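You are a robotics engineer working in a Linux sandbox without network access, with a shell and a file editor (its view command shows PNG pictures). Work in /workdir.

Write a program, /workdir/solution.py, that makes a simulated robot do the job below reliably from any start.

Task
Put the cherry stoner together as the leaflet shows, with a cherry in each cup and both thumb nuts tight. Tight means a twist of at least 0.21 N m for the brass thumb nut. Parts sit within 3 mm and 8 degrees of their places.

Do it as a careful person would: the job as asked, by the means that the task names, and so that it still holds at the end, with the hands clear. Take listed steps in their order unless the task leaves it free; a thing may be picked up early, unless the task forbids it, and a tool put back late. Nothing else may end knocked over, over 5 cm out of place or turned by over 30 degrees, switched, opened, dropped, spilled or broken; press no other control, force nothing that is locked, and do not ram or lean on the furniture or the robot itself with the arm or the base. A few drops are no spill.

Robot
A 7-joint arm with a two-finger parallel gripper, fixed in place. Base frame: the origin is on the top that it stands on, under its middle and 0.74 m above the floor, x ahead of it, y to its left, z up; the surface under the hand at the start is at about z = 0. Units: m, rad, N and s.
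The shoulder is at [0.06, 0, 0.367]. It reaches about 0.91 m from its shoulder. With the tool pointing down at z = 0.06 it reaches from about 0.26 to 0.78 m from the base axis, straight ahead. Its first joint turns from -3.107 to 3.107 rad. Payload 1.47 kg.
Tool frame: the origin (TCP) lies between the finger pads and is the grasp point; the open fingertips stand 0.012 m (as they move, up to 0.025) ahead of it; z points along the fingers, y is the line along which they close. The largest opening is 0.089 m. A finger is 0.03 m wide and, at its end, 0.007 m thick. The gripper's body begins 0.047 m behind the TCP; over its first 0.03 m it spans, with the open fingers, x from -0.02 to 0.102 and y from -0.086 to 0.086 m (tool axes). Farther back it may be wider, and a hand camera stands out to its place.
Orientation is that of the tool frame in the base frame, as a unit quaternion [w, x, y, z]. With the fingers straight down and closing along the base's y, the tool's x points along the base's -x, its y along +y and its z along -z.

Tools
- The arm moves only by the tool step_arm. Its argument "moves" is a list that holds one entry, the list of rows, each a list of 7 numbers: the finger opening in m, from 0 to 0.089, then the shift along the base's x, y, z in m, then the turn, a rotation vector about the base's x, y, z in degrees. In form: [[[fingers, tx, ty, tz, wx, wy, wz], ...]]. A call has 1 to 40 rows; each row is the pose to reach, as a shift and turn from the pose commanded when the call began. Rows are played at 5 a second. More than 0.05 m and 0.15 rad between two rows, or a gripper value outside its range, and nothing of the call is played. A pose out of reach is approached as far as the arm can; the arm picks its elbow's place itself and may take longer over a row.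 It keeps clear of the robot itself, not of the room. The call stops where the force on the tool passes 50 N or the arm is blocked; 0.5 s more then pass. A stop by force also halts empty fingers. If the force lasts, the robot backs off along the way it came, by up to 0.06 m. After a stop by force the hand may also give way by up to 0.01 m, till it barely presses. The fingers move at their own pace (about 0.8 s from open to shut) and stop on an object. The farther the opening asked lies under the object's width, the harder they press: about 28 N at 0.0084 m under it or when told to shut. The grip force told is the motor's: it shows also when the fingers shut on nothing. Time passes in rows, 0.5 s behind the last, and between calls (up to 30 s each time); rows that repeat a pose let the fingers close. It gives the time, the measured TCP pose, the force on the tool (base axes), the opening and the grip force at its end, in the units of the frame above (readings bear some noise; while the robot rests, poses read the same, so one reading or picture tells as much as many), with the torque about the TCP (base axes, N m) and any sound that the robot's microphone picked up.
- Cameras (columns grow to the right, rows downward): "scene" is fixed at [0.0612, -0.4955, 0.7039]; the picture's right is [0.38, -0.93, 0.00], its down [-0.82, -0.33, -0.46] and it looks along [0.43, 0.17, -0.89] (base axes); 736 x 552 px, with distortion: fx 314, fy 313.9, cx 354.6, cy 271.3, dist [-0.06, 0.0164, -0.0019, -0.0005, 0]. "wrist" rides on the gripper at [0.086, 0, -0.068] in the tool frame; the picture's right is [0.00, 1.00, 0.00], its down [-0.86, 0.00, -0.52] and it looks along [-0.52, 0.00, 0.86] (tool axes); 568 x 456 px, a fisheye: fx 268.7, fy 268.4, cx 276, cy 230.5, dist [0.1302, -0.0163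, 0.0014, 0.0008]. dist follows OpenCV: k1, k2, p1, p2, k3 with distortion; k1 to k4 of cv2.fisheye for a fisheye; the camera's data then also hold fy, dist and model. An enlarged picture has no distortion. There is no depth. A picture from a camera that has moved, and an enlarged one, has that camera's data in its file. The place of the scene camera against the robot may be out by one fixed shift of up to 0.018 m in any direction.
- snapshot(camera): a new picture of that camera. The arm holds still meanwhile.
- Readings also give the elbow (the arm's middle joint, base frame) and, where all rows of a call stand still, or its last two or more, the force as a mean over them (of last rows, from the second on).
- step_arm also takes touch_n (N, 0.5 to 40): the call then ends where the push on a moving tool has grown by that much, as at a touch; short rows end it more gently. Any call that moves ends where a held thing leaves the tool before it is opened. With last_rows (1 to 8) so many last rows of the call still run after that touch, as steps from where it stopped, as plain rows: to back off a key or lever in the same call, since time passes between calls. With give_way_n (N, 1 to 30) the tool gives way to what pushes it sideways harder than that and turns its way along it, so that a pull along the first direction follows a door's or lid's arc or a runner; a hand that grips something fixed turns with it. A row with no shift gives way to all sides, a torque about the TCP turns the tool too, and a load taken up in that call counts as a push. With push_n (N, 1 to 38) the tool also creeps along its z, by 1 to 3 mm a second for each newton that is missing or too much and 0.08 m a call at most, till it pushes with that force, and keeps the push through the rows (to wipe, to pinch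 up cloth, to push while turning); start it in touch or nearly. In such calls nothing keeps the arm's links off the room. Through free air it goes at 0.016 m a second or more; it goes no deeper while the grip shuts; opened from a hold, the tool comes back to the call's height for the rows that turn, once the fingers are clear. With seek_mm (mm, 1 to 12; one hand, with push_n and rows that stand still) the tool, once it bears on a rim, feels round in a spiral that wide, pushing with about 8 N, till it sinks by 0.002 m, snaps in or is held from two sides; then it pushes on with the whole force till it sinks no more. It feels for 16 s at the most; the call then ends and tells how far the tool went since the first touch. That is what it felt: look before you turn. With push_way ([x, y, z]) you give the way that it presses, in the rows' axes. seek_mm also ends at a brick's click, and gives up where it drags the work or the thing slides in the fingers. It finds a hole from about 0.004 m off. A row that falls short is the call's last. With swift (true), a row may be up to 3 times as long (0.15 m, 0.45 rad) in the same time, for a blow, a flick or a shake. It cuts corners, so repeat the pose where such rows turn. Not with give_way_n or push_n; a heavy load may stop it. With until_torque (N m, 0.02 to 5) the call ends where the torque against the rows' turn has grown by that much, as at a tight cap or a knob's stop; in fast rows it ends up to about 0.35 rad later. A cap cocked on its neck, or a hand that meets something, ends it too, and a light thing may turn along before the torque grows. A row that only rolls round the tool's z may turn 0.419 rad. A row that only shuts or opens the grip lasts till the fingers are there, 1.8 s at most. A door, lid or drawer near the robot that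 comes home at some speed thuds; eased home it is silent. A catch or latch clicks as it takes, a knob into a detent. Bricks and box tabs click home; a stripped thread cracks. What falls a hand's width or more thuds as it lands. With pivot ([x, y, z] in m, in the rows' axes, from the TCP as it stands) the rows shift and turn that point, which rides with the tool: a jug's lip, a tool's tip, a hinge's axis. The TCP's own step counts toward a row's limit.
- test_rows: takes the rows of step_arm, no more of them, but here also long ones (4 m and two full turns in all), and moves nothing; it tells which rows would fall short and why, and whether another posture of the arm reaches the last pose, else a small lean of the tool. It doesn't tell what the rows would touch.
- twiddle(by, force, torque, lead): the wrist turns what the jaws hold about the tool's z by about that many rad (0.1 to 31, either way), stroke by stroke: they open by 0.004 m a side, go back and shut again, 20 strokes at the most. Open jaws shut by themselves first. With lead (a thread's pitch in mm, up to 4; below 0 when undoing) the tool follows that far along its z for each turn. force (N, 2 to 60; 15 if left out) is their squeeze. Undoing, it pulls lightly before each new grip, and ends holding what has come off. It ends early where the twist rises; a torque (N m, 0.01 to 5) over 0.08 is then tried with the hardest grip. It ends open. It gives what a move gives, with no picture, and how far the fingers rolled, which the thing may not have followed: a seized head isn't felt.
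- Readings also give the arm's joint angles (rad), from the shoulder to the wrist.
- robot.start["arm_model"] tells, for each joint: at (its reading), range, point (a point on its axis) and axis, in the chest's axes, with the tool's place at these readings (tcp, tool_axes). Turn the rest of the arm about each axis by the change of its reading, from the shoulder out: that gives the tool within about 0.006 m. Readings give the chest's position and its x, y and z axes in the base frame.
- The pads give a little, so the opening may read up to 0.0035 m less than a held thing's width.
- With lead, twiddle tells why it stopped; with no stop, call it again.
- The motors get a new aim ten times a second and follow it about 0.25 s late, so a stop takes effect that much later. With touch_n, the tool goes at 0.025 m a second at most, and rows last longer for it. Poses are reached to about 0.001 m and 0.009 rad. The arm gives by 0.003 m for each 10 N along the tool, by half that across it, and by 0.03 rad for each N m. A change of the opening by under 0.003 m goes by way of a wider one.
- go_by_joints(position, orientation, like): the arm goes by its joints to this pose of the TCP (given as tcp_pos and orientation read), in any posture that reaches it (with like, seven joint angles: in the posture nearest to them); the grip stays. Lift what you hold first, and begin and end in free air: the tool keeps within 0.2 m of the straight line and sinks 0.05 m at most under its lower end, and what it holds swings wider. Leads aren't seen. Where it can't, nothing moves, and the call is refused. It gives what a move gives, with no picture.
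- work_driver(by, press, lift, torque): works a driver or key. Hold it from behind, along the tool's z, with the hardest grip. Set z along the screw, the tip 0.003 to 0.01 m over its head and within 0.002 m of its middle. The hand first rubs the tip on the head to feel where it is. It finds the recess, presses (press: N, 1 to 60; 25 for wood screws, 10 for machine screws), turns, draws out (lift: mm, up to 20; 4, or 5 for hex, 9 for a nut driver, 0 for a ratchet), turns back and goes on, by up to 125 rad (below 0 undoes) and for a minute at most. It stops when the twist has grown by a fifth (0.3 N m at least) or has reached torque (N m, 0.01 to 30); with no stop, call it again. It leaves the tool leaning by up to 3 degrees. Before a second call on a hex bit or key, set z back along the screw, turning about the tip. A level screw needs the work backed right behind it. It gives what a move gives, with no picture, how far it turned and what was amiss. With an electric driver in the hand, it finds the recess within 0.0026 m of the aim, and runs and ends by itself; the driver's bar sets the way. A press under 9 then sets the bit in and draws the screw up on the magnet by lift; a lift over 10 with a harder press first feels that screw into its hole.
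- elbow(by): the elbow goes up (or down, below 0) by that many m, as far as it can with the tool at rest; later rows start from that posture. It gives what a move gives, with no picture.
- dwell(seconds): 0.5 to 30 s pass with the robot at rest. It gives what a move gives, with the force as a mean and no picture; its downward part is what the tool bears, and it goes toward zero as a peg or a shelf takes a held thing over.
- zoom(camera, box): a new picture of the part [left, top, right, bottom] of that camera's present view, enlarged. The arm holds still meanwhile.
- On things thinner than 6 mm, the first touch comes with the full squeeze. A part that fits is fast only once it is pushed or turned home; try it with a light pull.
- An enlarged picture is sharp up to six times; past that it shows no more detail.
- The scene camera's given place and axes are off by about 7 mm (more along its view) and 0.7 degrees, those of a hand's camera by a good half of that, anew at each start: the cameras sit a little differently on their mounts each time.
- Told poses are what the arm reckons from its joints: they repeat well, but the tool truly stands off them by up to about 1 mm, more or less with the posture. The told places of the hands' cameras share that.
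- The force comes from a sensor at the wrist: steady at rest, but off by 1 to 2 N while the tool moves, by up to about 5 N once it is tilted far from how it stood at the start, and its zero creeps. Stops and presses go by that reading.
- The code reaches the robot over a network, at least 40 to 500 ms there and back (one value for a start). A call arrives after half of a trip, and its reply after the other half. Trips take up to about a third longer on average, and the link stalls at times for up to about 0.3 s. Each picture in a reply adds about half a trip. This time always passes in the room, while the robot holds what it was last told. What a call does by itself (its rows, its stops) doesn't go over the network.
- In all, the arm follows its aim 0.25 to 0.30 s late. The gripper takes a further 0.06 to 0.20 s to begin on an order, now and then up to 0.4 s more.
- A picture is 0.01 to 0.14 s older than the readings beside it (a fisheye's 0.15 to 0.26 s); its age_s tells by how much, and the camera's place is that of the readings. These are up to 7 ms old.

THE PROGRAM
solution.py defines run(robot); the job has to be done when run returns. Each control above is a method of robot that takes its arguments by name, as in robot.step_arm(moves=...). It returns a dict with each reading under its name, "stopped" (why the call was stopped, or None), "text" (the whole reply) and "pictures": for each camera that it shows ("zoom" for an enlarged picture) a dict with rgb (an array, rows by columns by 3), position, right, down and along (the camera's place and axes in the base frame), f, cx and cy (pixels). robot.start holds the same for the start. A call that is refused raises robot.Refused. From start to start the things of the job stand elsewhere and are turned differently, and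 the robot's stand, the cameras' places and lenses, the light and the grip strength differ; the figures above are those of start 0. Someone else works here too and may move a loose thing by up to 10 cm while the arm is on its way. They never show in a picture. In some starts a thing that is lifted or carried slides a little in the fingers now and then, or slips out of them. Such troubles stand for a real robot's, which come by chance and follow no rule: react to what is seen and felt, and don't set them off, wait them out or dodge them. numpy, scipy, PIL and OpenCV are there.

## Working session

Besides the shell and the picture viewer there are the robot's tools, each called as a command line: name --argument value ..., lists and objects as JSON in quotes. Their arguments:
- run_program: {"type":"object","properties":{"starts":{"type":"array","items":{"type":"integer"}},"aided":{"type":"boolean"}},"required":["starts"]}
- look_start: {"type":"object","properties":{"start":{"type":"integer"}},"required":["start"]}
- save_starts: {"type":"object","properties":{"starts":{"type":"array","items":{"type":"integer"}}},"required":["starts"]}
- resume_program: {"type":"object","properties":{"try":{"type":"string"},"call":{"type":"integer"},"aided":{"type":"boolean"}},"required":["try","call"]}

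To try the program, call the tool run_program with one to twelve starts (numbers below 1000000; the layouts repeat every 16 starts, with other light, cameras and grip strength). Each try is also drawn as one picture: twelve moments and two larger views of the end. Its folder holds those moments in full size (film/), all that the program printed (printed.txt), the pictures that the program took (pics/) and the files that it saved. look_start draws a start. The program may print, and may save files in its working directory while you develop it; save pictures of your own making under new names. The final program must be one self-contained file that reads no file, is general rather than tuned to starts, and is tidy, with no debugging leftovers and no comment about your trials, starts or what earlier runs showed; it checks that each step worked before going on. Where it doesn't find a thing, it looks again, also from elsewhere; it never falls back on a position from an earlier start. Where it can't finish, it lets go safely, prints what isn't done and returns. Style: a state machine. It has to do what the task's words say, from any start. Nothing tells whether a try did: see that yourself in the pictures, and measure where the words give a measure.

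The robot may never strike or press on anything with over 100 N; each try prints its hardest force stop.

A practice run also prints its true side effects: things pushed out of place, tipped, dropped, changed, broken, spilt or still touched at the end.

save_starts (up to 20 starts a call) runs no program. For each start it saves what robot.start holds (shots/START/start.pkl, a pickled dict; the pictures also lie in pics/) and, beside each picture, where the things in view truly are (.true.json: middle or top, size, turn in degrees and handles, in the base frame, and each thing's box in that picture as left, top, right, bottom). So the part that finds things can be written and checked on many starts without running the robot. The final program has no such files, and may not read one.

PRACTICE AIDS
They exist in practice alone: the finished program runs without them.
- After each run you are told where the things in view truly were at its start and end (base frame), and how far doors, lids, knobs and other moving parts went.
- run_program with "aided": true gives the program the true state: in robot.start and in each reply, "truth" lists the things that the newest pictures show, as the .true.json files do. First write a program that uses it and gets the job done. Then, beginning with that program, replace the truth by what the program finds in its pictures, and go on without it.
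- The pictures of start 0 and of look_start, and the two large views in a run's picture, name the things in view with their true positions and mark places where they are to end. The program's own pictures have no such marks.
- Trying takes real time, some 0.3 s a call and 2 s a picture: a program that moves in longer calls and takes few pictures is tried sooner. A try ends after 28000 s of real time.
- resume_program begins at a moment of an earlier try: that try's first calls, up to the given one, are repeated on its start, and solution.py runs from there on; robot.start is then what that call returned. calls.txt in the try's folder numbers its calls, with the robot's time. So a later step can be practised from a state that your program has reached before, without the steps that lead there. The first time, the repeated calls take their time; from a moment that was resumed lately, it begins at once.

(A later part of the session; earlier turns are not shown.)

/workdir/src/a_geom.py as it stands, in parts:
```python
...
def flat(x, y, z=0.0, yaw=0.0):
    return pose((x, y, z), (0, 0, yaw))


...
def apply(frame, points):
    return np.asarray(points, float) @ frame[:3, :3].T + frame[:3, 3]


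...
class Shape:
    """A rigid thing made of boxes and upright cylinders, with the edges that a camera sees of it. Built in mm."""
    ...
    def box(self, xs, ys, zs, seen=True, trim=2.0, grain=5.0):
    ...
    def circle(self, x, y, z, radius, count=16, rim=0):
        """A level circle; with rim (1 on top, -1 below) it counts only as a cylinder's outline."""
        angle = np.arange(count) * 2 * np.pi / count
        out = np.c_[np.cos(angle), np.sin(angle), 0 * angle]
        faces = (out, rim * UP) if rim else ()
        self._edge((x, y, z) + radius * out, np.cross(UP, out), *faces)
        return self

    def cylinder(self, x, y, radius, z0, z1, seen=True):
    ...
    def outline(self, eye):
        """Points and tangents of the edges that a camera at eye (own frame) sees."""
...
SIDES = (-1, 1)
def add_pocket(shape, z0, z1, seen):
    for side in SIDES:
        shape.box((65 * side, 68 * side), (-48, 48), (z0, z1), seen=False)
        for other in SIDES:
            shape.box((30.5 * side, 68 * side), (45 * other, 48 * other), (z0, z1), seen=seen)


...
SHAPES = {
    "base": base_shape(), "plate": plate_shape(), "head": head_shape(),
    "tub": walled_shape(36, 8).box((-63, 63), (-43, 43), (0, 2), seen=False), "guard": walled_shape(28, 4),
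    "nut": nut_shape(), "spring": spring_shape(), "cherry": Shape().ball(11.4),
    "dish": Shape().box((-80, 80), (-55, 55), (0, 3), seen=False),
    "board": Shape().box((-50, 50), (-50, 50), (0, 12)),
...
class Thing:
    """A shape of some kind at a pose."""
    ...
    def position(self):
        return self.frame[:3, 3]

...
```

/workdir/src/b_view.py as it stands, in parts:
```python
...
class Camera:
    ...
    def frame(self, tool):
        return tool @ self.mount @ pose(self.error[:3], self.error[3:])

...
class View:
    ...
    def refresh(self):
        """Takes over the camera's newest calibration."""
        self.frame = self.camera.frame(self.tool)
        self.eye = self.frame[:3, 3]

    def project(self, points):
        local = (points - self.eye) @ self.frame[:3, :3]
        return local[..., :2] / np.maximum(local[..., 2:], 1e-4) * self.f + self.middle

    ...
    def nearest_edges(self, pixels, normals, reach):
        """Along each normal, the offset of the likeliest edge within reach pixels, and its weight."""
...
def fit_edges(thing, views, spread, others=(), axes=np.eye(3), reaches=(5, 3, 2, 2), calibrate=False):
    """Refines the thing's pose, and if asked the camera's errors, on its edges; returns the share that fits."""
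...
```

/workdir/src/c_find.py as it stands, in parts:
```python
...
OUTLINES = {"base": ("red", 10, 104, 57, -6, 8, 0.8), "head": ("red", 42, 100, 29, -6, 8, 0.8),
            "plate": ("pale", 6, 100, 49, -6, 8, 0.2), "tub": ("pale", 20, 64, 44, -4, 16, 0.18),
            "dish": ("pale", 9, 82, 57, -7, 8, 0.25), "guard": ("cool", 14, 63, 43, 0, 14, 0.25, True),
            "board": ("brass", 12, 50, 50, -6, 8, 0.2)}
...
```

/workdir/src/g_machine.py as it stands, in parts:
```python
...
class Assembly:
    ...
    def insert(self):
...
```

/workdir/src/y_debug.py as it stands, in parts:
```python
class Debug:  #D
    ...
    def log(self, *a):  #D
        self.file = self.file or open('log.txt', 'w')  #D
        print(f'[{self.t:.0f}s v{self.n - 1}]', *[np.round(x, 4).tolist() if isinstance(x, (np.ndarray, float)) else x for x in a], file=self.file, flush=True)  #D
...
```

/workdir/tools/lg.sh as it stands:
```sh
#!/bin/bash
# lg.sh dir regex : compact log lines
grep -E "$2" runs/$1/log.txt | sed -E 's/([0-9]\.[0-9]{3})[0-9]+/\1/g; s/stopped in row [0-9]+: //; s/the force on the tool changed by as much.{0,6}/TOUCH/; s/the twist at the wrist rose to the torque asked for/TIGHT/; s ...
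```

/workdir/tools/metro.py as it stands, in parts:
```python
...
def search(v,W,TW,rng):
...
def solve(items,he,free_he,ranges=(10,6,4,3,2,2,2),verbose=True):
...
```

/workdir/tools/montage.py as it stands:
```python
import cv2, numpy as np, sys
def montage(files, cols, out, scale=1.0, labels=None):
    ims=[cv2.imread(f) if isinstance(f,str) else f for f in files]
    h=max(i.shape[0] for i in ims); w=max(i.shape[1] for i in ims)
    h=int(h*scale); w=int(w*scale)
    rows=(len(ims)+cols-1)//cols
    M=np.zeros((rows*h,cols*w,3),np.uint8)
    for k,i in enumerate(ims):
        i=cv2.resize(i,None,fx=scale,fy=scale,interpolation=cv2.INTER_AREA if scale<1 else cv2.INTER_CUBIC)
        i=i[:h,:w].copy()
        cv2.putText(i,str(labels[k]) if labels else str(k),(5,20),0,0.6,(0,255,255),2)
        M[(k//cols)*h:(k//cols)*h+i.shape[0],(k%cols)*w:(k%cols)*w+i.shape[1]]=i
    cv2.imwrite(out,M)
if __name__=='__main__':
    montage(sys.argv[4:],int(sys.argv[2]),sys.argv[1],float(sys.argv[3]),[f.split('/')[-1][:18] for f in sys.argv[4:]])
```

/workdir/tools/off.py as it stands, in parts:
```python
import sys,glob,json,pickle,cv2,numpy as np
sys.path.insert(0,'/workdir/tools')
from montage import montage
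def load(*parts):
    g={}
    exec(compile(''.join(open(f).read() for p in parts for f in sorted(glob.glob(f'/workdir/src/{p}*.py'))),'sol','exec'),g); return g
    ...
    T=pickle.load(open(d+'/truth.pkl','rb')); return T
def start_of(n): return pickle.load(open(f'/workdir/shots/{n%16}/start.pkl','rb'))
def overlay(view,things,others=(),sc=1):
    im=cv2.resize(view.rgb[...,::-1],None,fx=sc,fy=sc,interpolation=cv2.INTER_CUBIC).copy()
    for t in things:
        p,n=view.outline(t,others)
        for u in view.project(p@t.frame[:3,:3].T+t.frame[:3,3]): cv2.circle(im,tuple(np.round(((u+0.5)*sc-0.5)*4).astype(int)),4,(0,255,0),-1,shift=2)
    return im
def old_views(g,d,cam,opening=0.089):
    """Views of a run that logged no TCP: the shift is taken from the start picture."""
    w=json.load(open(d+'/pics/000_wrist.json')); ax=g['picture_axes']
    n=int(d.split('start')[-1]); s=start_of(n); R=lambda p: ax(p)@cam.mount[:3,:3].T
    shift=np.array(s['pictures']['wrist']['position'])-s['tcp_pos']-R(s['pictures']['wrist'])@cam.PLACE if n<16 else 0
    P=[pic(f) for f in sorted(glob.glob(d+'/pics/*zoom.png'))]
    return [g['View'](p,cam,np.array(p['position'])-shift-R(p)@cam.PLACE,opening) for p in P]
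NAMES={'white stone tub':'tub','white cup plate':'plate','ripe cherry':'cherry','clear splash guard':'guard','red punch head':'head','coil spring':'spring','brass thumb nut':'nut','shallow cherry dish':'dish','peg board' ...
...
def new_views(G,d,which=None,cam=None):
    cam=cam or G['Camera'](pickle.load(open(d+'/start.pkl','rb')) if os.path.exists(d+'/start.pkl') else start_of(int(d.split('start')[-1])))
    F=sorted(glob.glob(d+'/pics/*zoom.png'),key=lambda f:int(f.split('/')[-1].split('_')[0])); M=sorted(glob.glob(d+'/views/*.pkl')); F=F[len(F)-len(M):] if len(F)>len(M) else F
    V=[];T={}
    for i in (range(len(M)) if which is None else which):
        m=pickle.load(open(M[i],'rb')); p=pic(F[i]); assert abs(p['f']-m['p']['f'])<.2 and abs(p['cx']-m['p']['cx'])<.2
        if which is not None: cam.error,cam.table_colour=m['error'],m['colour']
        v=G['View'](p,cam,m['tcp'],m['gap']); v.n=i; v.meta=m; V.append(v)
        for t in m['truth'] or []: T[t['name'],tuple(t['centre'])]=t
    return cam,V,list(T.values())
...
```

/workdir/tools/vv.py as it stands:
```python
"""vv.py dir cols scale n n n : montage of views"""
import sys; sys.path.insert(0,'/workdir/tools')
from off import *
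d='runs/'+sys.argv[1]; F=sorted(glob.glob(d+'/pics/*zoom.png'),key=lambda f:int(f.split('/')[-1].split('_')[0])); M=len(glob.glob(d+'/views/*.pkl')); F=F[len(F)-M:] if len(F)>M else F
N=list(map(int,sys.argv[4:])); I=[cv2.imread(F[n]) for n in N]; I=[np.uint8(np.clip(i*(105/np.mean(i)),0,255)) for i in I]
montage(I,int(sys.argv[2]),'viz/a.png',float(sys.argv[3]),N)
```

```bash
cd /workdir && cat > tools/slides.py <<'EOF'
"""slides.py dir.. : true pose of the thing nearest the TCP, in the tool frame, in views with the fingers shut"""
import sys; sys.path.insert(0,'/workdir/tools')
from off import *
import re
G=load('a','b')
for name in sys.argv[1:]:
    d='runs/'+name; cam=G['Camera'](pickle.load(open(d+'/start.pkl','rb')))
    M=[pickle.load(open(f,'rb')) for f in sorted(glob.glob(d+'/views/*.pkl'))]
    L=open(d+'/log.txt').read().splitlines(); kind=None; ref=None; out=''
    def rel(n,kind):
        m=M[n]; R=G['picture_axes'](m['p'])@cam.mount[:3,:3].T
        T=[t for t in m['truth'] if NAMES.get(t['name'])==kind]
        if not T: return np.full(3,np.nan)
        t=min(T,key=lambda t:np.linalg.norm(np.array(t['centre'])-m['tcp']))
        return (np.array(t['centre'])-m['tcp'])@R*1000
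    print('==',name)
    for l in L:
        n=int(re.search(r'v(-?\d+)\]',l).group(1))
        if '> grasp' in l:
            if out: print(out)
            kind=l.split()[4]; ref=rel(n,kind); out=f'{kind} v{n}:'; last=None
        elif '  hold' in l:
            r=rel(n,kind)-ref
            if last is None or np.linalg.norm(r-last)>1.2: out+=f' v{n}{np.round(r,1).tolist()}'.replace(', ',',')
            else: out+=' ='
            last=r
        elif 'lowered' in l: out+=' L'
        elif 'SETBACK' in l: out+=' SETBACK'
    print(out)
EOF
python tools/slides.py 020_start0 020_start2 020_start5 020_start12 | cut -c1-200
```

```text
== 020_start0
nut v30: v31[-1.0,0.2,0.2] v32[-1.1,0.9,-0.7] L
tub v36: v37[-0.2,-0.1,0.1] = L = L
plate v45: v46[0.4,1.0,0.2] = L = L L
cherry v54: v55[0.0,-0.5,1.3] = L
cherry v62: v63[-0.4,2.0,1.3] v64[1.4,0.4,-0.6] L
cherry v70: v71[1.2,0.1,-0.4] = L
cherry v78: v79[-0.3,-0.2,-0.7] = L
cherry v86: v87[-0.5,-0.0,1.4] = L
cherry v94: SETBACK v95[-1.8,1.0,1.3] L
cherry v99: v100[-0.7,0.9,0.9] = L
guard v107: v108[0.7,-0.8,-1.1] = = = L v112[1.4,-0.1,-2.3] L L SETBACK SETBACK
== 020_start2
head v30: v31[0.6,0.3,-0.9] = L
tub v36: v37[0.1,0.3,-0.8] = L
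plate v44: SETBACK
plate v52: v53[-0.8,0.2,-0.1] = L
cherry v60: v61[-0.8,0.2,-0.3] = L
cherry v68: v69[-0.2,1.3,-1.2] v70[0.3,0.6,-0.3] L
cherry v76: v77[-0.3,0.9,-0.6] = L
cherry v84: v85[0.4,0.8,0.4] v86[1.8,1.0,-1.9] = L
cherry v93: v94[0.3,1.5,-0.5] = = L
cherry v102: v103[-0.4,-0.4,-0.7] = L
guard v110: v111[-0.4,-0.1,-1.5] = = = L = L L SETBACK
guard v121: v122[1.2,-0.1,1.1] = L = L L
spring v130: v131[-0.9,0.3,0.7] = L = L L
spring v139: v140[2.5,0.5,0.2] v141[2.2,-0.2,-0.8] = L = L L
head v149: v150[0.6,0.1,1.0] = L
nut v157: v158[-0.5,0.6,-0.3] = L
nut v165: v166[-1.0,0.6,0.4] v167[-0.7,-0.6,0.4] L = L L SETBACK
nut v174: SETBACK SETBACK
nut v182: SETBACK SETBACK SETBACK
nut v190: SETBACK SETBACK SETBACK SETBACK
nut v198: SETBACK SETBACK SETBACK SETBACK
nut v206: SETBACK SETBACK SETBACK SETBACK
nut v214: SETBACK SETBACK SETBACK SETBACK
nut v222: SETBACK
nut v230: SETBACK SETBACK
nut v238: SETBACK SETBACK SETBACK
== 020_start5
tub v30: v31[-0.3,-0.2,-1.3] = = L = L L
plate v40: v41[1.4,0.4,1.4] = L = L
cherry v49: v50[-0.9,0.5,-0.0] = L
cherry v57: v58[-1.3,0.3,0.8] = L
cherry v65: v66[-0.9,-0.3,0.2] = L
cherry v73: v74[0.1,0.0,-0.2] = L
cherry v81: SETBACK v82[-0.5,0.8,-0.4] = L
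cherry v87: v88[-1.5,0.3,0.0] = L
cherry v95: v96[-0.8,-0.1,-0.6] = = L
guard v104: v105[1.9,-0.9,-0.5] v106[-0.5,-0.7,2.5] = = L
guard v112: v113[0.3,1.1,0.3] = = = = v118[-0.0,1.4,0.6] = = = = = = = = = = = v130[0.9,0.5,0.7] = = = = = = = = = = L
guard v144: SETBACK SETBACK
guard v154: v155[1.6,-1.0,3.8] v156[0.8,-0.4,4.4] L v157[1.8,-1.1,7.4] L L
spring v163: v164[0.1,-0.7,1.3] = L = L L
spring v172: v173[0.4,0.7,-0.5] v174[1.0,-0.4,-0.6] L = L L
head v181: v182[0.1,-0.1,0.4] = L
nut v189: v190[-2.1,-0.0,-0.4] = L
nut v197: v198[-0.0,0.9,-0.5] = L = L L
== 020_start12
tub v30: v31[0.7,-1.4,-1.7] = L = L L
plate v39: v40[-0.1,-0.9,0.9] = L v42[-0.4,-0.6,1.2] L L = L L
cherry v49: v50[-1.1,-1.0,-0.5] = L
cherry v57: v58[1.0,-0.5,-0.5] = = L
cherry v66: v67[-0.0,0.8,-0.4] = L
cherry v74: v75[0.5,-0.5,0.3] v76[1.1,-1.7,0.7] L
cherry v82: v83[-0.1,-0.0,0.5] = = L
cherry v91: v92[-0.0,-0.9,-0.7] v93[1.1,-0.1,-1.2] L
guard v99: v100[0.2,-1.4,-0.4] v101[-1.2,-1.5,0.2] = = = = L = L L = L L = SETBACK = = L
guard v114: v115[0.5,-1.4,-0.1] = = = = = = = = = L = L L
head v133: v134[-0.4,-0.8,0.9] = L SETBACK
spring v141: v142[0.2,0.7,0.4] = L = L L SETBACK SETBACK SETBACK SETBACK SETBACK SETBACK
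spring v174: v175[1.1,-1.9,-0.2] = = L = L L
head v184: v185[-0.2,-0.7,0.9] = L = L L SETBACK
head v193: v194[0.1,-2.9,7.7] = L = L L
nut v202: SETBACK
nut v206: v207[-0.1,-0.8,-0.3] = L
nut v212: v213[-0.3,-1.1,0.3] = L = L L SETBACK
nut v227: v228[-0.0,-2.3,0.8] v229[0.8,-0.9,0.7] L
nut v233: v234[-0.0,-0.3,0.7] = L = L
```

```bash
cd /workdir && tools/lg.sh 020_start0 'SETBACK|shut|grip' 200 | sed -n 17,24p; tools/lg.sh 020_start2 '.' 200 | grep -A12 'v44\] > grasp'; grep -n -i "left the tool" -B2 -A2 runs/020_start2/calls.txt | cut -c1-260 | head -20; grep -n -i "left the tool" -B2 -A2 runs/020_start5/calls.txt | cut -c1-260 | head; python tools/vv.py 020_start5 4 0.55 79 80 81 82
```

```text
[524s v92] grip [0.232,-1.336,0.037,1.048,0.378,-0.217] gap 0.002 slot True
[539s v94] shut 20.0 23.8
[539s v94] SETBACK grasp cherry a move was stopped: the held thing left the tool
[569s v97] grip [0.301,0.226,0.028,0.0,0.0,-0.0] gap 0.008 slot True
[582s v99] shut 20.0 5.4
[620s v105] grip [0.778,-0.496,0.043,0.578,0.229,-0.351] gap 0.008 slot True
[634s v107] shut 2.8 25.0
[688s v114] SETBACK check guard the guard does not sit right [0.361,-0.266,0.320]
[238s v44] > grasp plate True
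[238s v44] shut 22.9 22.8
[238s v44] SETBACK grasp plate a move was stopped: the held thing left the tool
[238s v44] > recover plate True
[262s v48] cand plate 0.992 0.831 [0.564,-0.312,0.000] 0.004 True
[262s v48] found plate [0.564,-0.312,0.000] ERR[-0.5,-0.2,0.3] lean 0.3/0 yaw -0.4
[262s v48] > choose plate True
[262s v48] > locate plate True
[270s v50] fit plate 0.887 [0.564,-0.312,0.000] ERR[-0.4,-0.2,0.6] lean 0.1/0 yaw -0.4
[270s v50] > plan plate True
[270s v50] grip [0.593,-0.554,0.032,-1.145,-0.001,0.002] gap 0.008 slot True
[270s v50] > reach plate True
[274s v51] confirm 0.84 [0.386,0.282,-0.003] ERR[-0.0,0.1,0.6] lean 0.1/0 yaw -0.4
```

View /workdir/viz/a.png

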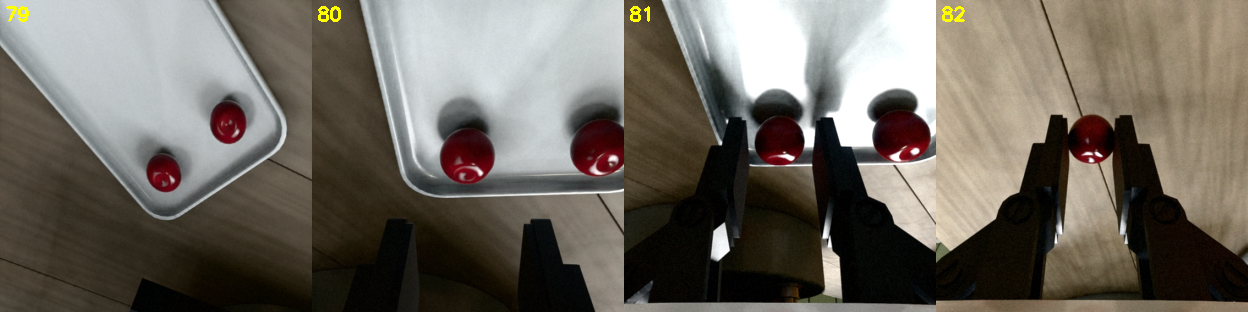

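```bash
cd /workdir && head -c 700 runs/020_start5/calls.txt; echo; awk '{print}' runs/020_start5/calls.txt | grep -E " 5(0[5-9]|1[0-9]|2[0-3])\.[0-9] ?s" | cut -c1-220 | head -30
```

```text
1 4.8 s step_arm
2 6.0 s dwell
3 6.2 s zoom
4 8.1 s step_arm
5 9.3 s dwell
6 9.6 s zoom
7 14.2 s step_arm
8 15.4 s dwell
9 15.7 s zoom
10 17.6 s step_arm
11 18.8 s dwell
12 19.0 s zoom
13 23.3 s step_arm
14 24.5 s dwell
15 24.8 s zoom
16 26.6 s step_arm
17 27.8 s dwell
18 28.0 s zoom
19 31.4 s step_arm
20 32.6 s dwell
21 32.8 s zoom
22 34.5 s step_arm
23 35.8 s dwell
24 36.0 s zoom
25 39.5 s step_arm
26 40.8 s dwell
27 41.0 s zoom
28 43.5 s step_arm
29 44.8 s dwell
30 45.0 s zoom
31 46.3 s step_arm
32 47.5 s dwell
33 47.8 s zoom
34 49.6 s step_arm
35 50.9 s dwell
36 51.1 s zoom
37 52.4 s step_arm
38 53.6 s dwell
39 53.8 s zoom
40 55.7 s step_arm
41 57.0 s dwell
42 57.2 s zoom
43 58.5 s step_
373 505.7 s step_arm
374 506.7 s step_arm
375 507.7 s step_arm
376 511.7 s step_arm
377 512.9 s dwell
378 513.1 s zoom
379 514.2 s step_arm
380 515.3 s step_arm
381 516.6 s step_arm
382 519.0 s step_arm
383 519.9 s step_arm
384 520.4 s test_rows
385 521.9 s step_arm
```

```bash
cd /workdir && for s in 0 2 5 12; do tools/lg.sh 020_start$s ' base 0'; done; tools/lg.sh 020_start12 ' fit ' 110 | awk 'NR%2==1' | head -34; for s in 0 2 5 12; do grep -E '> reach|confirm' runs/020_start$s/log.txt | awk '/reach/{printf "%s ", substr($5,1,2)} /confirm/{printf "%.2f ", $4}'; echo; done
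```

```text
[40s v8] base 0.808 [0.441,-0.225,-0.000] -0.234 [-0.239,-0.334,-3.410,6.303,4.419,-0.295]
[41s v8] base 0.722 [0.44,-0.174,0.0] -0.130 [-0.114,-2.558,11.853,-4.079,-4.944,-0.042]
[41s v8] base 0.805 [0.439,-0.224,0.0] -0.122 [-0.856,1.696,0.256,-1.699,-0.915,-0.167]
[42s v8] base 0.700 [0.440,-0.174,-0.0] -0.138 [-4.824,-3.633,3.114,0.765,4.718,5.032]
[131s v28] fit tub 0.694 [0.623,-0.005,-0.003] ERR[0.5,1.7,-3.2] lean 1.6/0 yaw -0.0
[205s v37] fit plate 0.696 [0.54,-0.318,-0.001] ERR[1.0,0.5,-1.8] lean 0.2/0 yaw -0.1
[316s v47] fit cherry 0.562 [0.253,-0.192,0.011] ERR[-0.6,1.3,-2.8] lean 0.0/8
[370s v55] fit cherry 0.600 [0.245,-0.245,0.011] ERR[0.0,-0.7,-2.4] lean 0.0/8
[436s v64] fit cherry 0.542 [0.201,-0.185,0.011] ERR[-0.8,1.2,-2.3] lean 0.0/8
[490s v72] fit cherry 0.620 [0.195,-0.240,0.010] ERR[-0.0,0.3,-3.4] lean 0.0/8
[545s v80] fit cherry 0.578 [0.15,-0.181,0.014] ERR[0.0,-0.0,0.7] lean 0.0/8
[606s v89] fit cherry 0.515 [0.146,-0.234,0.014] ERR[0.0,0.1,0.3] lean 0.0/8
[665s v97] fit guard 0.725 [0.742,-0.374,-0.003] ERR[1.9,0.5,-3.2] lean 0.5/0 yaw -0.5
[889s v127] fit guard 0.575 [0.441,-0.173,0.051] ERR[0.0,0.5,-5.1] lean 0.4/4 yaw 0.2
[905s v131] fit head 0.663 [0.316,-0.333,-0.004] ERR[0.9,0.4,-4.5] lean 0.2/0 yaw -0.3
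[969s v139] fit spring 0.620 [0.033,-0.389,0.020] ERR[-0.3,0.6,-4.9] lean 1.3/0
[1058s v148] fit spring 0.662 [0.278,-0.404,0.018] ERR[1.1,0.8,-6.8] lean 0.1/0
[1091s v156] fit spring 0.704 [0.278,-0.404,0.018] ERR[1.3,0.6,-6.1] lean 0.1/0
[1123s v164] fit spring 0.694 [0.278,-0.404,0.018] ERR[1.3,0.7,-6.8] lean 0.4/0
[1158s v172] fit spring 0.680 [0.278,-0.404,0.020] ERR[1.0,0.3,-4.1] lean 0.4/0
[1240s v182] fit head 0.757 [0.421,0.009,-0.003] ERR[0.3,0.2,-3.8] lean 1.1/0 yaw -0.0
[1306s v191] fit head 0.598 [0.439,-0.174,0.088] ERR[-0.7,3.1,-9.6] lean 0.7/7 yaw -1.4
[1388s v200] fit nut 0.775 [0.211,-0.099,0.004] ERR[-1.2,0.7,-3.1] lean 2.8/0
[1467s v210] fit nut 0.565 [0.363,0.006,0.005] ERR[-0.6,0.4,-2.8] lean 2.8/0
[1644s v219] fit nut 0.086 [0.212,-0.094,0.007] ERR[-67.8,31.7,-0.5] lean 7.1/0
[1713s v231] fit nut 0.691 [0.360,0.007,0.004] ERR[-0.4,0.4,-3.2] lean 5.9/0
[1891s v240] fit head 0.772 [0.439,-0.174,0.084] ERR[0.3,0.7,-2.8] lean 0.4/1 yaw -0.0
[1891s v240] fit nut 0.769 [0.528,-0.174,0.136] ERR[0.1,0.5,-2.4] lean 2.5/0
nu 0.90 0.87 tu 0.95 0.95 pl 0.76 0.92 ch 0.88 0.88 ch 0.72 0.82 ch 0.72 0.88 ch 0.84 0.72 ch 0.84 0.88 ch 0.65 0.97 ch 0.57 0.76 gu 0.96 0.93 
he 0.91 0.86 tu 0.89 0.76 pl 0.84 0.91 pl 0.84 0.90 ch 0.91 0.94 ch 0.78 0.88 ch 0.71 0.62 ch 0.75 0.72 ch 0.92 0.70 ch 0.67 0.75 gu 0.97 0.97 gu 0.71 0.76 sp 0.88 0.91 sp 0.63 0.87 he 0.92 0.97 nu 0.73 0.56 nu 0.69 0.51 nu 0.80 0.83 nu 0.90 0.94 nu 0.92 0.92 nu 0.88 0.85 nu 0.85 0.87 nu 0.78 0.72 nu 0.93 0.98 nu 0.95 1.00 nu 0.92 0.86 
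tu 0.88 0.97 pl 0.89 0.89 ch 0.78 0.94 ch 0.78 0.75 ch 0.91 0.84 ch 0.72 0.82 ch 0.70 0.69 ch 0.66 0.75 ch 0.78 0.81 gu 0.99 0.98 gu 0.98 0.97 gu 0.46 0.32 gu 0.96 0.97 sp 0.84 0.85 sp 0.76 0.84 he 0.91 0.97 nu 0.89 0.81 nu 0.80 0.58 
tu 0.85 0.86 pl 0.71 0.61 ch 0.56 0.78 ch 0.72 0.91 ch 0.30 0.72 ch 0.77 0.70 ch 0.57 0.74 ch 0.59 0.75 gu 0.91 0.92 gu 0.86 0.86 he 0.87 0.75 sp 0.45 0.61 sp 0.83 0.85 he 0.80 0.82 he 0.55 0.58 nu 0.74 0.40 nu 0.66 0.64 nu 0.81 0.55 nu 0.77 0.76 nu 0.70 0.70 
```

```bash
cd /workdir && cat > /tmp/c1.py <<'EOF'
import sys; sys.path.insert(0,'/workdir/tools')
from off import *
G=load('a','b','c'); globals().update({k:v for k,v in G.items() if not k.startswith('__')})
np.set_printoptions(precision=2,suppress=True,linewidth=150)
for s,b in ((12,(.44,-.175)),(2,(.44,-.175)),(0,(.44,-.225)),(5,(.44,-.225))):
    cam,V,T=new_views(G,f'runs/020_start{s}',range(2,9))
    e0=pickle.load(open(f'runs/020_start{s}/views/020.pkl','rb'))['error']
    cam.error=e0.copy(); [v.refresh() for v in V]
    base=Thing('base',flat(*b,0,0)); spread=(0.01,0.01,0.0002,0,0,0.05)
    sh=fit_edges(base,V,spread,reaches=(2,2),calibrate=True); print(s,'run ',round(sh,3),cam.error*1e3,base.position*1e3)
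    for dz in (-8,-4,4,8):
        cam.error=e0+np.r_[0,0,dz*1e-3,0,0,0]; [v.refresh() for v in V]; base=Thing('base',flat(*b,0,0))
        sh=fit_edges(base,V,spread,reaches=(8,6,4,3,2,2,2),calibrate=True); print('   ',dz,round(sh,3),cam.error*1e3,base.position*1e3)
    if s==12: montage([overlay(v,[base]) for v in V[:6]],3,'viz/a.png',0.8,list(range(6)))
EOF
python /tmp/c1.py
```

```text
12 run  0.694 [-4.05 -3.44  3.29  1.91  2.3   4.68] [ 440.38 -174.53   -0.04]
    -8 0.685 [-3.93 -2.66  3.48  4.68  1.54  5.65] [ 440.43 -174.44   -0.02]
    -4 0.687 [-3.94 -2.64  3.46  4.7   1.48  5.92] [ 440.43 -174.43   -0.02]
    4 0.704 [-4.84 -3.57  3.24  1.05  4.62  5.47] [ 440.29 -174.32   -0.01]
    8 0.703 [-4.78 -3.56  3.25  1.06  4.44  5.47] [ 440.29 -174.34   -0.01]
2 run  0.718 [-0.11 -2.44 11.85 -3.79 -4.77 -0.38] [ 440.04 -174.83    0.04]
    -8 0.724 [-0.08 -2.47 11.84 -3.84 -4.92 -0.21] [ 440.05 -174.83    0.04]
    -4 0.726 [-0.02 -2.48 11.84 -3.91 -5.15 -0.04] [ 440.02 -174.82    0.04]
    4 0.73 [-0.08 -2.54 11.9  -3.97 -4.91 -0.4 ] [ 440.01 -174.82    0.04]
    8 0.724 [-0.77 -2.98 12.52 -4.58 -3.09 -1.6 ] [ 439.88 -174.73   -0.  ]
0 run  0.777 [-0.26 -0.43 -2.93  6.88  6.01 -5.02] [ 440.36 -225.65    0.06]
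    -8 0.816 [-0.4  -0.41 -3.74  5.87  5.   -0.59] [ 440.9  -225.77   -0.06]
    -4 0.8 [-0.23 -0.32 -3.34  6.42  4.28  0.15] [ 440.99 -225.75   -0.07]
    4 0.799 [-0.24 -0.33 -3.3   6.45  4.28  0.21] [ 441.   -225.75   -0.07]
    8 0.804 [-0.22 -0.33 -3.3   6.45  4.23  0.24] [ 441.   -225.75   -0.07]
5 run  0.802 [-0.84  1.72  0.22 -1.68 -1.05  0.16] [ 439.86 -224.9     0.03]
    -8 0.803 [-0.85  1.67  0.25 -1.75 -0.96 -0.13] [ 439.85 -224.9     0.03]
    -4 0.8 [-0.84  1.69  0.27 -1.69 -0.95 -0.24] [ 439.86 -224.9     0.03]
    4 0.804 [-0.84  1.71  0.23 -1.68 -1.01 -0.08] [ 439.85 -224.9     0.03]
    8 0.801 [-1.07  1.92  0.7  -0.7  -0.82  0.65] [ 439.97 -224.88    0.02]
```

View /workdir/viz/a.png

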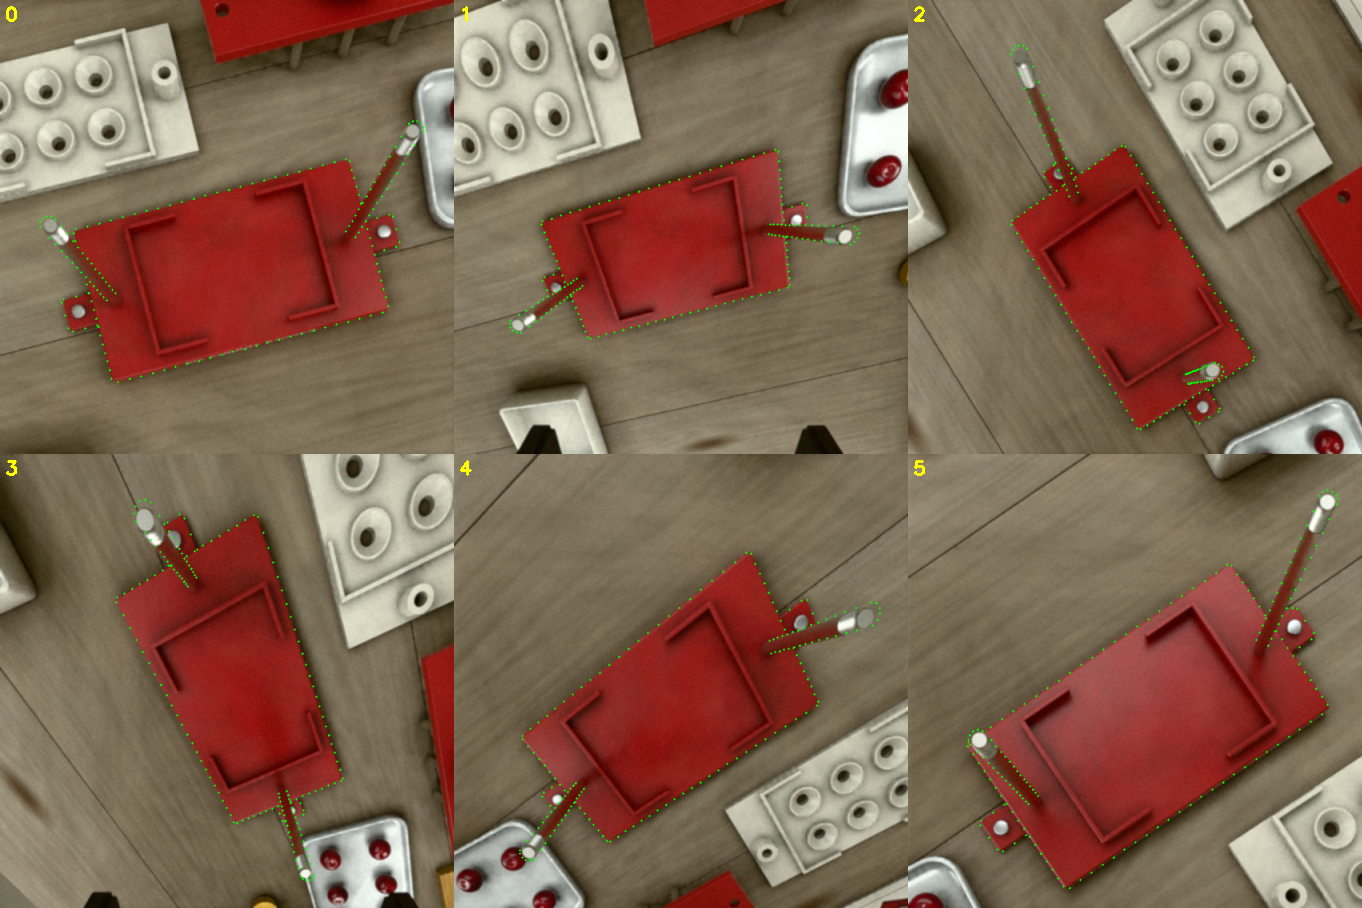

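```bash
cd /workdir && cat > tools/bench.py <<'EOF'
"""helpers: true frames for logged views"""
import sys,re; sys.path.insert(0,'/workdir/tools')
from off import *
from scipy.spatial.transform import Rotation
np.set_printoptions(precision=2,suppress=True,linewidth=170)
BASES={}
def metas(d): return [pickle.load(open(f,'rb')) for f in sorted(glob.glob(d+'/views/*.pkl'))]
def true_frame(G,t):
    k=NAMES[t['name']]; c=np.array(t['centre']); h={'tub':.018,'guard':.014,'plate':.012,'head':.0375,'dish':.006,'board':.013}.get(k,0)
    return G['flat'](*(c-(0,0,h)),np.radians(t['yaw']))
def events(d,pat):
    for l in open(d+'/log.txt'):
        m=re.match(r'\[(\d+)s v(-?\d+)\]\s+(.*)',l)
        if m and re.search(pat,m.group(3)): yield int(m.group(2)),m.group(3)
def nearest(T,kind,p):
    T=[t for t in T if NAMES.get(t['name'])==kind]
    return min(T,key=lambda t:np.linalg.norm(np.array(t['centre'])-p)) if T else None
def vec(s): return np.array(eval(re.search(r'\[[-\d., e]+\]',s).group(0)))
EOF
cat > /tmp/c2.py <<'EOF'
import sys; sys.path.insert(0,'/workdir/tools')
from bench import *
G=load('a','b','c'); globals().update({k:v for k,v in G.items() if not k.startswith('__')})
def bundle(cam,items,free,reaches=(8,5,3,2,2,2)):
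    fs=0
    for reach in reaches:
        R,O,W=[],[],[]
        for th,V in items:
            for v in V:
                v.refresh(); v.f=v.meta['p']['f']*(1+fs)
                p,n=v.outline(th); p=apply(th.frame,p); px=v.project(p); turn=v.frame[:3,:3]
                o,w=v.nearest_edges(px,n,reach); dep=(p-v.eye)@turn[:,2]
                pull=np.c_[n*v.f,-np.sum(n*(px-v.middle),1)]/dep[:,None]@turn.T
                R.append(np.c_[-pull@turn,-np.cross(p-v.eye,pull)@turn,np.sum(n*(px-v.middle),1)]);O.append(o);W.append(w)
        R,O,W=np.vstack(R)[:,:free],np.concatenate(O),np.concatenate(W); st=np.zeros(free)
        for width in (reach,reach/2,reach/3,reach/3):
            t=W/(1+((O-R@st)/width)**2)**2; st=np.linalg.solve(R.T*t@R+np.eye(free)*1e2,R.T@(t*O))
        cam.error=cam.error+st[:6]; fs+=st[6] if free>6 else 0
    return np.mean(W*(abs(O-R@st)<1.2)),cam.error*1e3,fs*100
for s,b in ((12,(.44,-.175)),(2,(.44,-.175)),(0,(.44,-.225)),(5,(.44,-.225))):
    d=f'runs/020_start{s}'; cam,V,T=new_views(G,d,range(2,9)); items=[]; seen=set()
    for n,l in events(d,r'^fit (tub|plate|guard|head)'):
        k=l.split()[1]; p=vec(l)
        if k in seen or p[2]>.005: continue
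        seen.add(k); _,W,T=new_views(G,d,[n-1,n],cam); items.append((Thing(k,true_frame(G,nearest(T,k,p))),W))
    e0=cam.error.copy(); print(s,'run',e0*1e3)
    B=[(Thing('base',flat(*b,0,0)),V)]
    for name,it in (('base',B),('parts',items),('all',B+items)):
        for free in (6,7):
            cam.error=e0.copy(); print('  ',name,*[np.round(x,2) for x in bundle(cam,it,free)])
EOF
python /tmp/c2.py
```

```text
12 run [-4.82 -3.63  3.11  0.77  4.72  5.03]
   base 0.63 [-3.28 -4.14  3.04 -1.45  2.74  1.21] 0
   base 0.65 [-4.1  -2.91 -3.02  2.6   4.89  1.55] 2.15
   parts 0.62 [-3.68 -0.46  1.26  6.48  6.29  1.02] 0
   parts 0.65 [-2.94 -2.55  8.02  0.48  4.5   0.49] -2.23
   all 0.62 [-2.62 -4.39  0.69 -4.8   3.17  0.38] 0
   all 0.62 [-2.65 -4.31  0.21 -4.6   3.25  0.33] 0.16
2 run [-0.11 -2.56 11.85 -4.08 -4.94 -0.04]
   base 0.73 [ 0.03 -2.62 11.92 -4.23 -4.08 -2.42] 0
   base 0.74 [-0.35 -1.98  9.86 -1.77 -3.58 -1.55] 0.86
   parts 0.73 [-0.81 -2.49 10.74 -3.21 -5.34  0.68] 0
   parts 0.72 [-0.76 -2.5  10.21 -3.26 -5.48  0.62] 0.17
   all 0.7 [ 0.26 -2.44 10.6  -3.62 -7.93 -1.19] 0
   all 0.7 [ 0.19 -2.33 10.32 -3.23 -7.72 -1.12] 0.11
0 run [-0.24 -0.33 -3.41  6.3   4.42 -0.3 ]
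   base 0.68 [-1.63 -0.88 -3.49  3.08  7.65 -4.07] 0
   base 0.68 [-1.59 -0.85 -3.47  3.02  7.6  -4.1 ] -0.04
   parts 0.72 [ 0.03  2.25 -2.51 12.43  3.95 -4.38] 0
   parts 0.72 [ 0.62  1.    2.33  9.11  2.15 -4.62] -1.63
   all 0.7 [-1.12 -0.94 -3.82  2.98  6.5  -3.58] 0
   all 0.7 [-1.15 -1.05 -3.53  2.59  6.58 -3.59] -0.12
5 run [-0.86  1.7   0.26 -1.7  -0.92 -0.17]
   base 0.79 [-0.79  1.84  0.44 -1.04 -0.12 -2.23] 0
   base 0.8 [-0.84  2.55 -1.6   1.36 -0.24 -2.11] 0.78
   parts 0.65 [-2.52  5.05  1.09  8.58  3.09 -1.52] 0
   parts 0.65 [-2.42  4.82  2.68  7.92  2.79 -1.52] -0.51
   all 0.69 [-0.33  1.72  0.37 -1.24 -2.01 -3.29] 0
   all 0.7 [-0.75  2.49 -1.86  1.15 -0.74 -3.16] 0.83
```

```bash
cd /workdir && cat > /tmp/c3.py <<'EOF'
import sys; sys.path.insert(0,'/workdir/tools')
from bench import *
G=load('a','b','c'); globals().update({k:v for k,v in G.items() if not k.startswith('__')})
I=[]
for s,b in ((12,(.4403,-.1743)),(5,(.4399,-.2249))):
    d=f'runs/020_start{s}'; cam,V,T=new_views(G,d,range(2,9)); cam.error=pickle.load(open(d+'/views/020.pkl','rb'))['error']; [v.refresh() for v in V]
    base=Thing('base',flat(*b,0,-.002))
    for v,side in ((V[0],1),(V[0],-1),(V[2],1),(V[3],1),(V[5],1),(V[5],-1)):
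        c=v.project(apply(base.frame,[(side*.088,0,.135)]))[0].astype(int); im=overlay(v,[base],sc=3); x,y=np.clip(c*3,110,568*3-110)
        I.append(im[y-110:y+110,x-110:x+110])
montage(I,6,'viz/a.png',1,list(range(12)))
EOF
python /tmp/c3.py
```

```text
(no output)
```

View /workdir/viz/a.png

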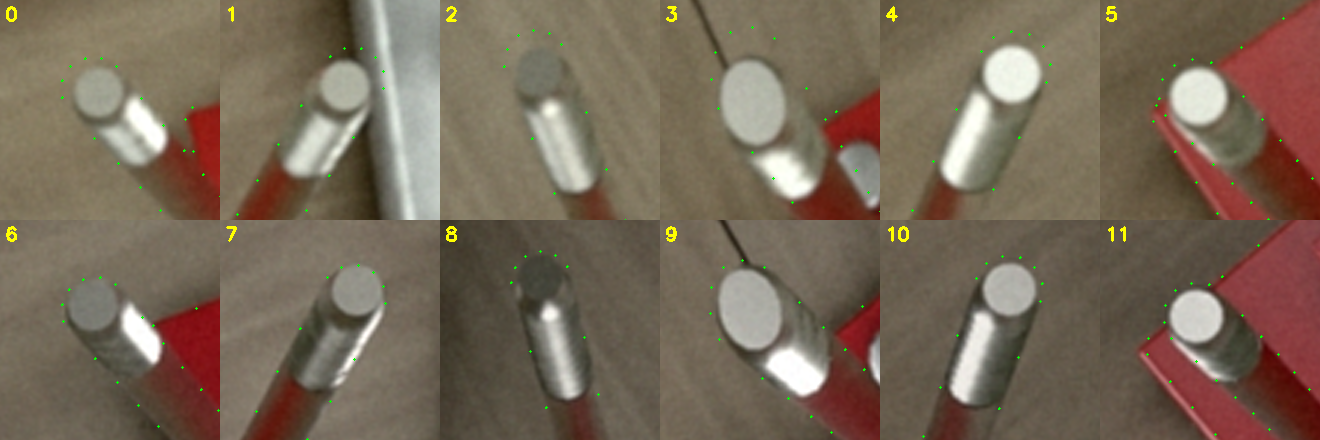

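```bash
cd /workdir && cat > /tmp/c4.py <<'EOF'
import sys; sys.path.insert(0,'/workdir/tools')
from bench import *
G=load('a','b','c','d','e'); globals().update({k:v for k,v in G.items() if not k.startswith('__')})
def mk(r,z,n,slab=(104,57,10),screws=None):
    s=Shape().box((-slab[0],slab[0]),(-slab[1],slab[1]),(0,slab[2])); add_pocket(s,10,17.5,False)
    for side in SIDES:
        s.box((104*side,126.6*side),(-11.7,11.7),(0,3.7)); s.cylinder(88*side,0,3.95,10,139)
        s.circle(88*side,0,z,r,n)
        if screws: s.circle(screws[0]*side,0,screws[1],screws[2],n//2)
    return s
DATA={}
for s,b in ((12,(.44,-.175)),(2,(.44,-.175)),(0,(.44,-.225)),(5,(.44,-.225))):
    d=f'runs/020_start{s}'; cam,V,T=new_views(G,d,range(2,9)); items=[]; seen=set()
    for n,l in events(d,r'^fit (tub|plate|guard|head|nut|spring)'):
        k=l.split()[1]; p=vec(l)
        if k in seen or p[2]>.04: continue
        seen.add(k); _,W,T=new_views(G,d,[n-1,n],cam); items.append((k,true_frame(G,nearest(T,k,p)),W))
    DATA[s]=(cam,V,b,items)
def setim(mode):
    for cam,V,b,items in DATA.values():
        for v in V+[w for it in items for w in it[2]]:
            im=cv2.GaussianBlur(np.float32(v.rgb),(0,0),0.9)
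            v.image=np.log(im+8) if mode=='log' else im/(cv2.GaussianBlur(im,(0,0),12)+8) if mode=='lin' else (im/255)**2.2/2.2/(cv2.GaussianBlur(im/255,(0,0),12)+.03)**2.2
            v._fields={}
def trial(name,shape):
    SHAPES['base']=shape; print(name)
    for s,(cam,V,b,items) in DATA.items():
        cam.error=np.zeros(6); [v.refresh() for v in V]; base=Thing('base',flat(b[0]+.002,b[1]-.002,0,0))
        sh=fit_edges(base,V,(0.01,0.01,0.0002,0,0,0.05),reaches=(16,12,8,6,4,3,2,2),calibrate=True); E=[]
        for k,f,W in items:
            [w.refresh() for w in W]; t=Thing(k,f); sp=(.003,.003,.004,.02,.02,.03*(k in OUTLINES)); q=fit_edges(t,W,sp,reaches=(8,5,3,2,2)); E.append(f'{k[:2]} {(t.position-f[:3,3])[2]*1e3:+.1f}/{q:.2f}')
        print(f'  {s:2d} {sh:.2f}',cam.error*1e3,(base.position[:2]-b)*1e3,' '.join(E))
old=SHAPES['base']
if __name__=='__main__':
  for mode in ('log','lin','gam'):
    setim(mode); trial(mode+' old',old); trial(mode+' post',mk(3,143,32))
EOF
python /tmp/c4.py
```

```text
log old
  12 0.71 [-4.98 -3.54  3.    0.96  4.65  6.14] [0.32 0.8 ] tu -3.2/0.63 pl -1.5/0.70 gu -2.9/0.73 sp -4.2/0.68 he -4.3/0.62 nu -2.6/0.76
   2 0.72 [-0.1  -2.57 11.86 -4.12 -5.1   0.25] [-0.01  0.19] he -1.2/0.86 tu -1.3/0.81 pl +0.6/0.87 gu -1.0/0.91 sp -1.9/0.74 nu +0.3/0.66
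   0 0.81 [-0.23 -0.34 -3.41  6.31  4.4  -0.28] [ 0.97 -0.74] nu -0.5/0.70 tu -0.9/0.87 pl +0.1/0.88 gu -1.0/0.92
   5 0.81 [-0.85  1.69  0.26 -1.71 -0.98  0.03] [-0.15  0.09] tu -0.8/0.78 pl +1.0/0.80 gu -0.3/0.89 sp -2.1/0.78 he -0.7/0.86 nu -0.0/0.80
log post
  12 0.68 [-3.66 -3.9   0.12 -2.83  2.89  0.19] [0.55 0.73] tu -0.2/0.82 pl +1.1/0.71 gu -0.9/0.85 sp +0.5/0.73 he -1.6/0.88 nu -0.3/0.66
   2 0.77 [-0.79 -2.71 11.06 -4.9  -2.06 -3.9 ] [-0.18  0.15] he -0.4/0.87 tu -0.8/0.76 pl +1.4/0.77 gu -0.7/0.76 sp -1.2/0.71 nu +1.1/0.80
   0 0.86 [-0.9   0.3  -4.16  7.42  6.27 -1.76] [ 0.67 -0.67] nu +0.5/0.71 tu +0.0/0.88 pl +1.1/0.88 gu -0.2/0.88
   5 0.89 [-0.88  2.09  0.24 -0.46 -0.26 -2.05] [-0.22  0.03] tu -0.5/0.86 pl +1.4/0.84 gu -0.2/0.88 sp -0.6/0.75 he -0.7/0.92 nu +0.0/0.80
lin old
  12 0.76 [-4.84 -3.43  2.55  0.85  3.71  7.61] [0.45 0.77] tu -3.1/0.69 pl -2.4/0.80 gu -2.4/0.64 sp -4.9/0.55 he -4.2/0.65 nu -2.8/0.80
   2 0.73 [-0.51 -2.56 11.66 -4.4  -3.19 -1.88] [0.05 0.13] he -0.6/0.92 tu -1.6/0.85 pl +0.2/0.92 gu -0.7/0.86 sp -1.1/0.52 nu +0.5/0.88
   0 0.85 [-0.59 -0.54 -3.04  5.88  4.89  0.66] [ 0.81 -0.75] nu -1.1/0.79 tu -1.7/0.91 pl -0.9/0.91 gu -1.6/0.84
   5 0.85 [-1.01  1.67  0.6  -1.6  -0.57  0.91] [-0.19 -0.07] tu -1.7/0.75 pl -0.1/0.89 gu -0.9/0.86 sp -2.0/0.72 he -0.7/0.78 nu -0.3/0.88
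lin post
  12 0.78 [-3.79 -3.79  0.26 -2.36  4.82 -2.86] [0.48 0.63] tu -1.3/0.80 pl +0.2/0.92 gu -1.1/0.77 sp -1.7/0.62 he -1.4/0.95 nu -0.5/0.67
   2 0.78 [-0.82 -2.75 10.75 -5.5  -3.11 -1.23] [-0.15  0.22] he +0.1/0.92 tu -0.8/0.85 pl +1.0/0.92 gu -0.1/0.86 sp -1.4/0.60 nu +1.3/0.86
   0 0.90 [-1.    0.12 -4.    6.99  6.45 -1.34] [ 0.63 -0.74] nu -0.1/0.83 tu -0.6/0.91 pl +0.3/0.91 gu -0.5/0.87
   5 0.93 [-0.86  2.13  0.2  -0.37 -0.44 -1.17] [-0.21 -0.07] tu -1.3/0.89 pl +0.7/0.92 gu -0.2/0.85 sp -1.0/0.73 he -0.4/0.95 nu +0.3/0.91
gam old
  12 0.75 [-4.45 -3.62  1.46 -1.17  3.38  6.1 ] [0.51 0.73] tu -2.7/0.65 pl -1.7/0.85 gu -2.1/0.60 sp -5.0/0.57 he -1.3/0.69 nu -1.8/0.86
   2 0.73 [-0.39 -2.65 11.38 -5.19 -3.53 -2.65] [-0.04  0.13] he -0.4/0.90 tu -1.8/0.84 pl +0.1/0.89 gu -0.9/0.78 sp -1.4/0.49 nu +0.6/0.84
   0 0.82 [-0.46 -0.61 -3.32  5.27  5.6  -1.78] [ 0.73 -0.8 ] nu -0.9/0.84 tu -2.0/0.88 pl -1.0/0.92 gu -1.4/0.83
   5 0.84 [-1.03  1.76  0.15 -1.83  0.27 -1.36] [-0.24 -0.08] tu -2.2/0.74 pl +0.3/0.91 gu -0.4/0.77 sp -1.5/0.67 he -0.2/0.93 nu +0.2/0.88
gam post
  12 0.81 [-3.91 -3.72  0.17 -2.2   5.46 -3.1 ] [0.51 0.6 ] tu -1.6/0.72 pl -0.1/0.91 gu -1.2/0.68 sp +0.5/0.49 he -1.0/0.91 nu -0.2/0.62
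   2 0.77 [-0.8  -2.72 10.72 -5.42 -2.93 -2.02] [-0.16  0.19] he +0.2/0.90 tu -1.2/0.84 pl +0.6/0.89 gu -0.3/0.78 sp -0.8/0.50 nu +1.2/0.83
   0 0.87 [-0.86  0.39 -4.02  8.04  5.47  0.08] [ 0.57 -0.7 ] nu +0.0/0.79 tu -1.1/0.85 pl -0.1/0.91 gu -0.7/0.78
   5 0.91 [-0.88  2.32  0.08  0.32 -0.72 -0.6 ] [-0.21 -0.04] tu -1.6/0.75 pl +0.5/0.90 gu -0.2/0.82 sp -1.4/0.69 he +0.2/0.91 nu +0.4/0.87
```

```bash
cd /workdir && cat > /tmp/c5.py <<'EOF'
exec(open('/tmp/c4.py').read().split("if __name__")[0])
for r,z in ((2.8,143),(3.2,143),(3,142.5),(3,143.5),(3,144)):
    SHAPES['base']=mk(r,z,32); out=[];Z=[]
    for s,(cam,V,b,items) in DATA.items():
        cam.error=np.zeros(6); [v.refresh() for v in V]; base=Thing('base',flat(b[0]+.002,b[1]-.002,0,0))
        out.append(fit_edges(base,V,(0.01,0.01,0.0002,0,0,0.05),reaches=(16,12,8,6,4,3,2,2,1.2),calibrate=True)); E=[]
        for k,f,W in items:
            [w.refresh() for w in W]; t=Thing(k,f); fit_edges(t,W,(.003,.003,.004,.02,.02,.03*(k in OUTLINES)),reaches=(8,5,3,2,2)); E.append((t.position-f[:3,3])[2]*1e3)
        Z.append(np.mean(E))
    print(r,z,np.array(out),np.array(Z))
EOF
python /tmp/c5.py; python - <<'EOF'
import json,glob,collections
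C=collections.defaultdict(collections.Counter)
for f in glob.glob('/workdir/shots/*/pics/*.true.json'):
    T=json.load(open(f)); T=T if isinstance(T,list) else T.get('things',T)
    for t in T:
        if any(k in t['name'] for k in ('cherry','nut','spring','board')): C[t['name']][(round(t['centre'][2]*1000),t.get('tilt'),tuple(round(s*1000) for s in t['size']))]+=1
for k,v in C.items(): print(k,dict(v))
EOF
```

```text
2.8 143 [0.43 0.52 0.58 0.58] [-0.01 -0.39  0.41 -0.45]
3.2 143 [0.45 0.52 0.6  0.64] [-0.24 -0.01  0.3   0.6 ]
3 142.5 [0.49 0.56 0.63 0.63] [-0.53 -0.68 -0.04 -0.47]
3 143.5 [0.45 0.49 0.59 0.62] [0.17 0.4  0.7  0.4 ]
3 144 [0.44 0.48 0.55 0.61] [0.76 1.04 0.93 0.77]
ripe cherry {(14, 8, (24, 23, 20)): 192}
coil spring {(25, 0, (16, 16, 50)): 48, (7, 90, (16, 16, 50)): 8, (37, 0, (16, 16, 50)): 6, (35, 0, (16, 16, 50)): 2}
brass thumb nut {(18, 0, (30, 30, 15)): 4, (8, 0, (30, 30, 15)): 54, (10, 26, (30, 30, 15)): 2, (11, 36, (30, 30, 15)): 2, (9, 18, (30, 30, 15)): 2}
peg board {(13, 0, (100, 100, 26)): 12}
shallow cherry dish {(6, 0, (165, 115, 12)): 16}
cherry glaze bottle {(64, 0, (46, 46, 128)): 6}
```

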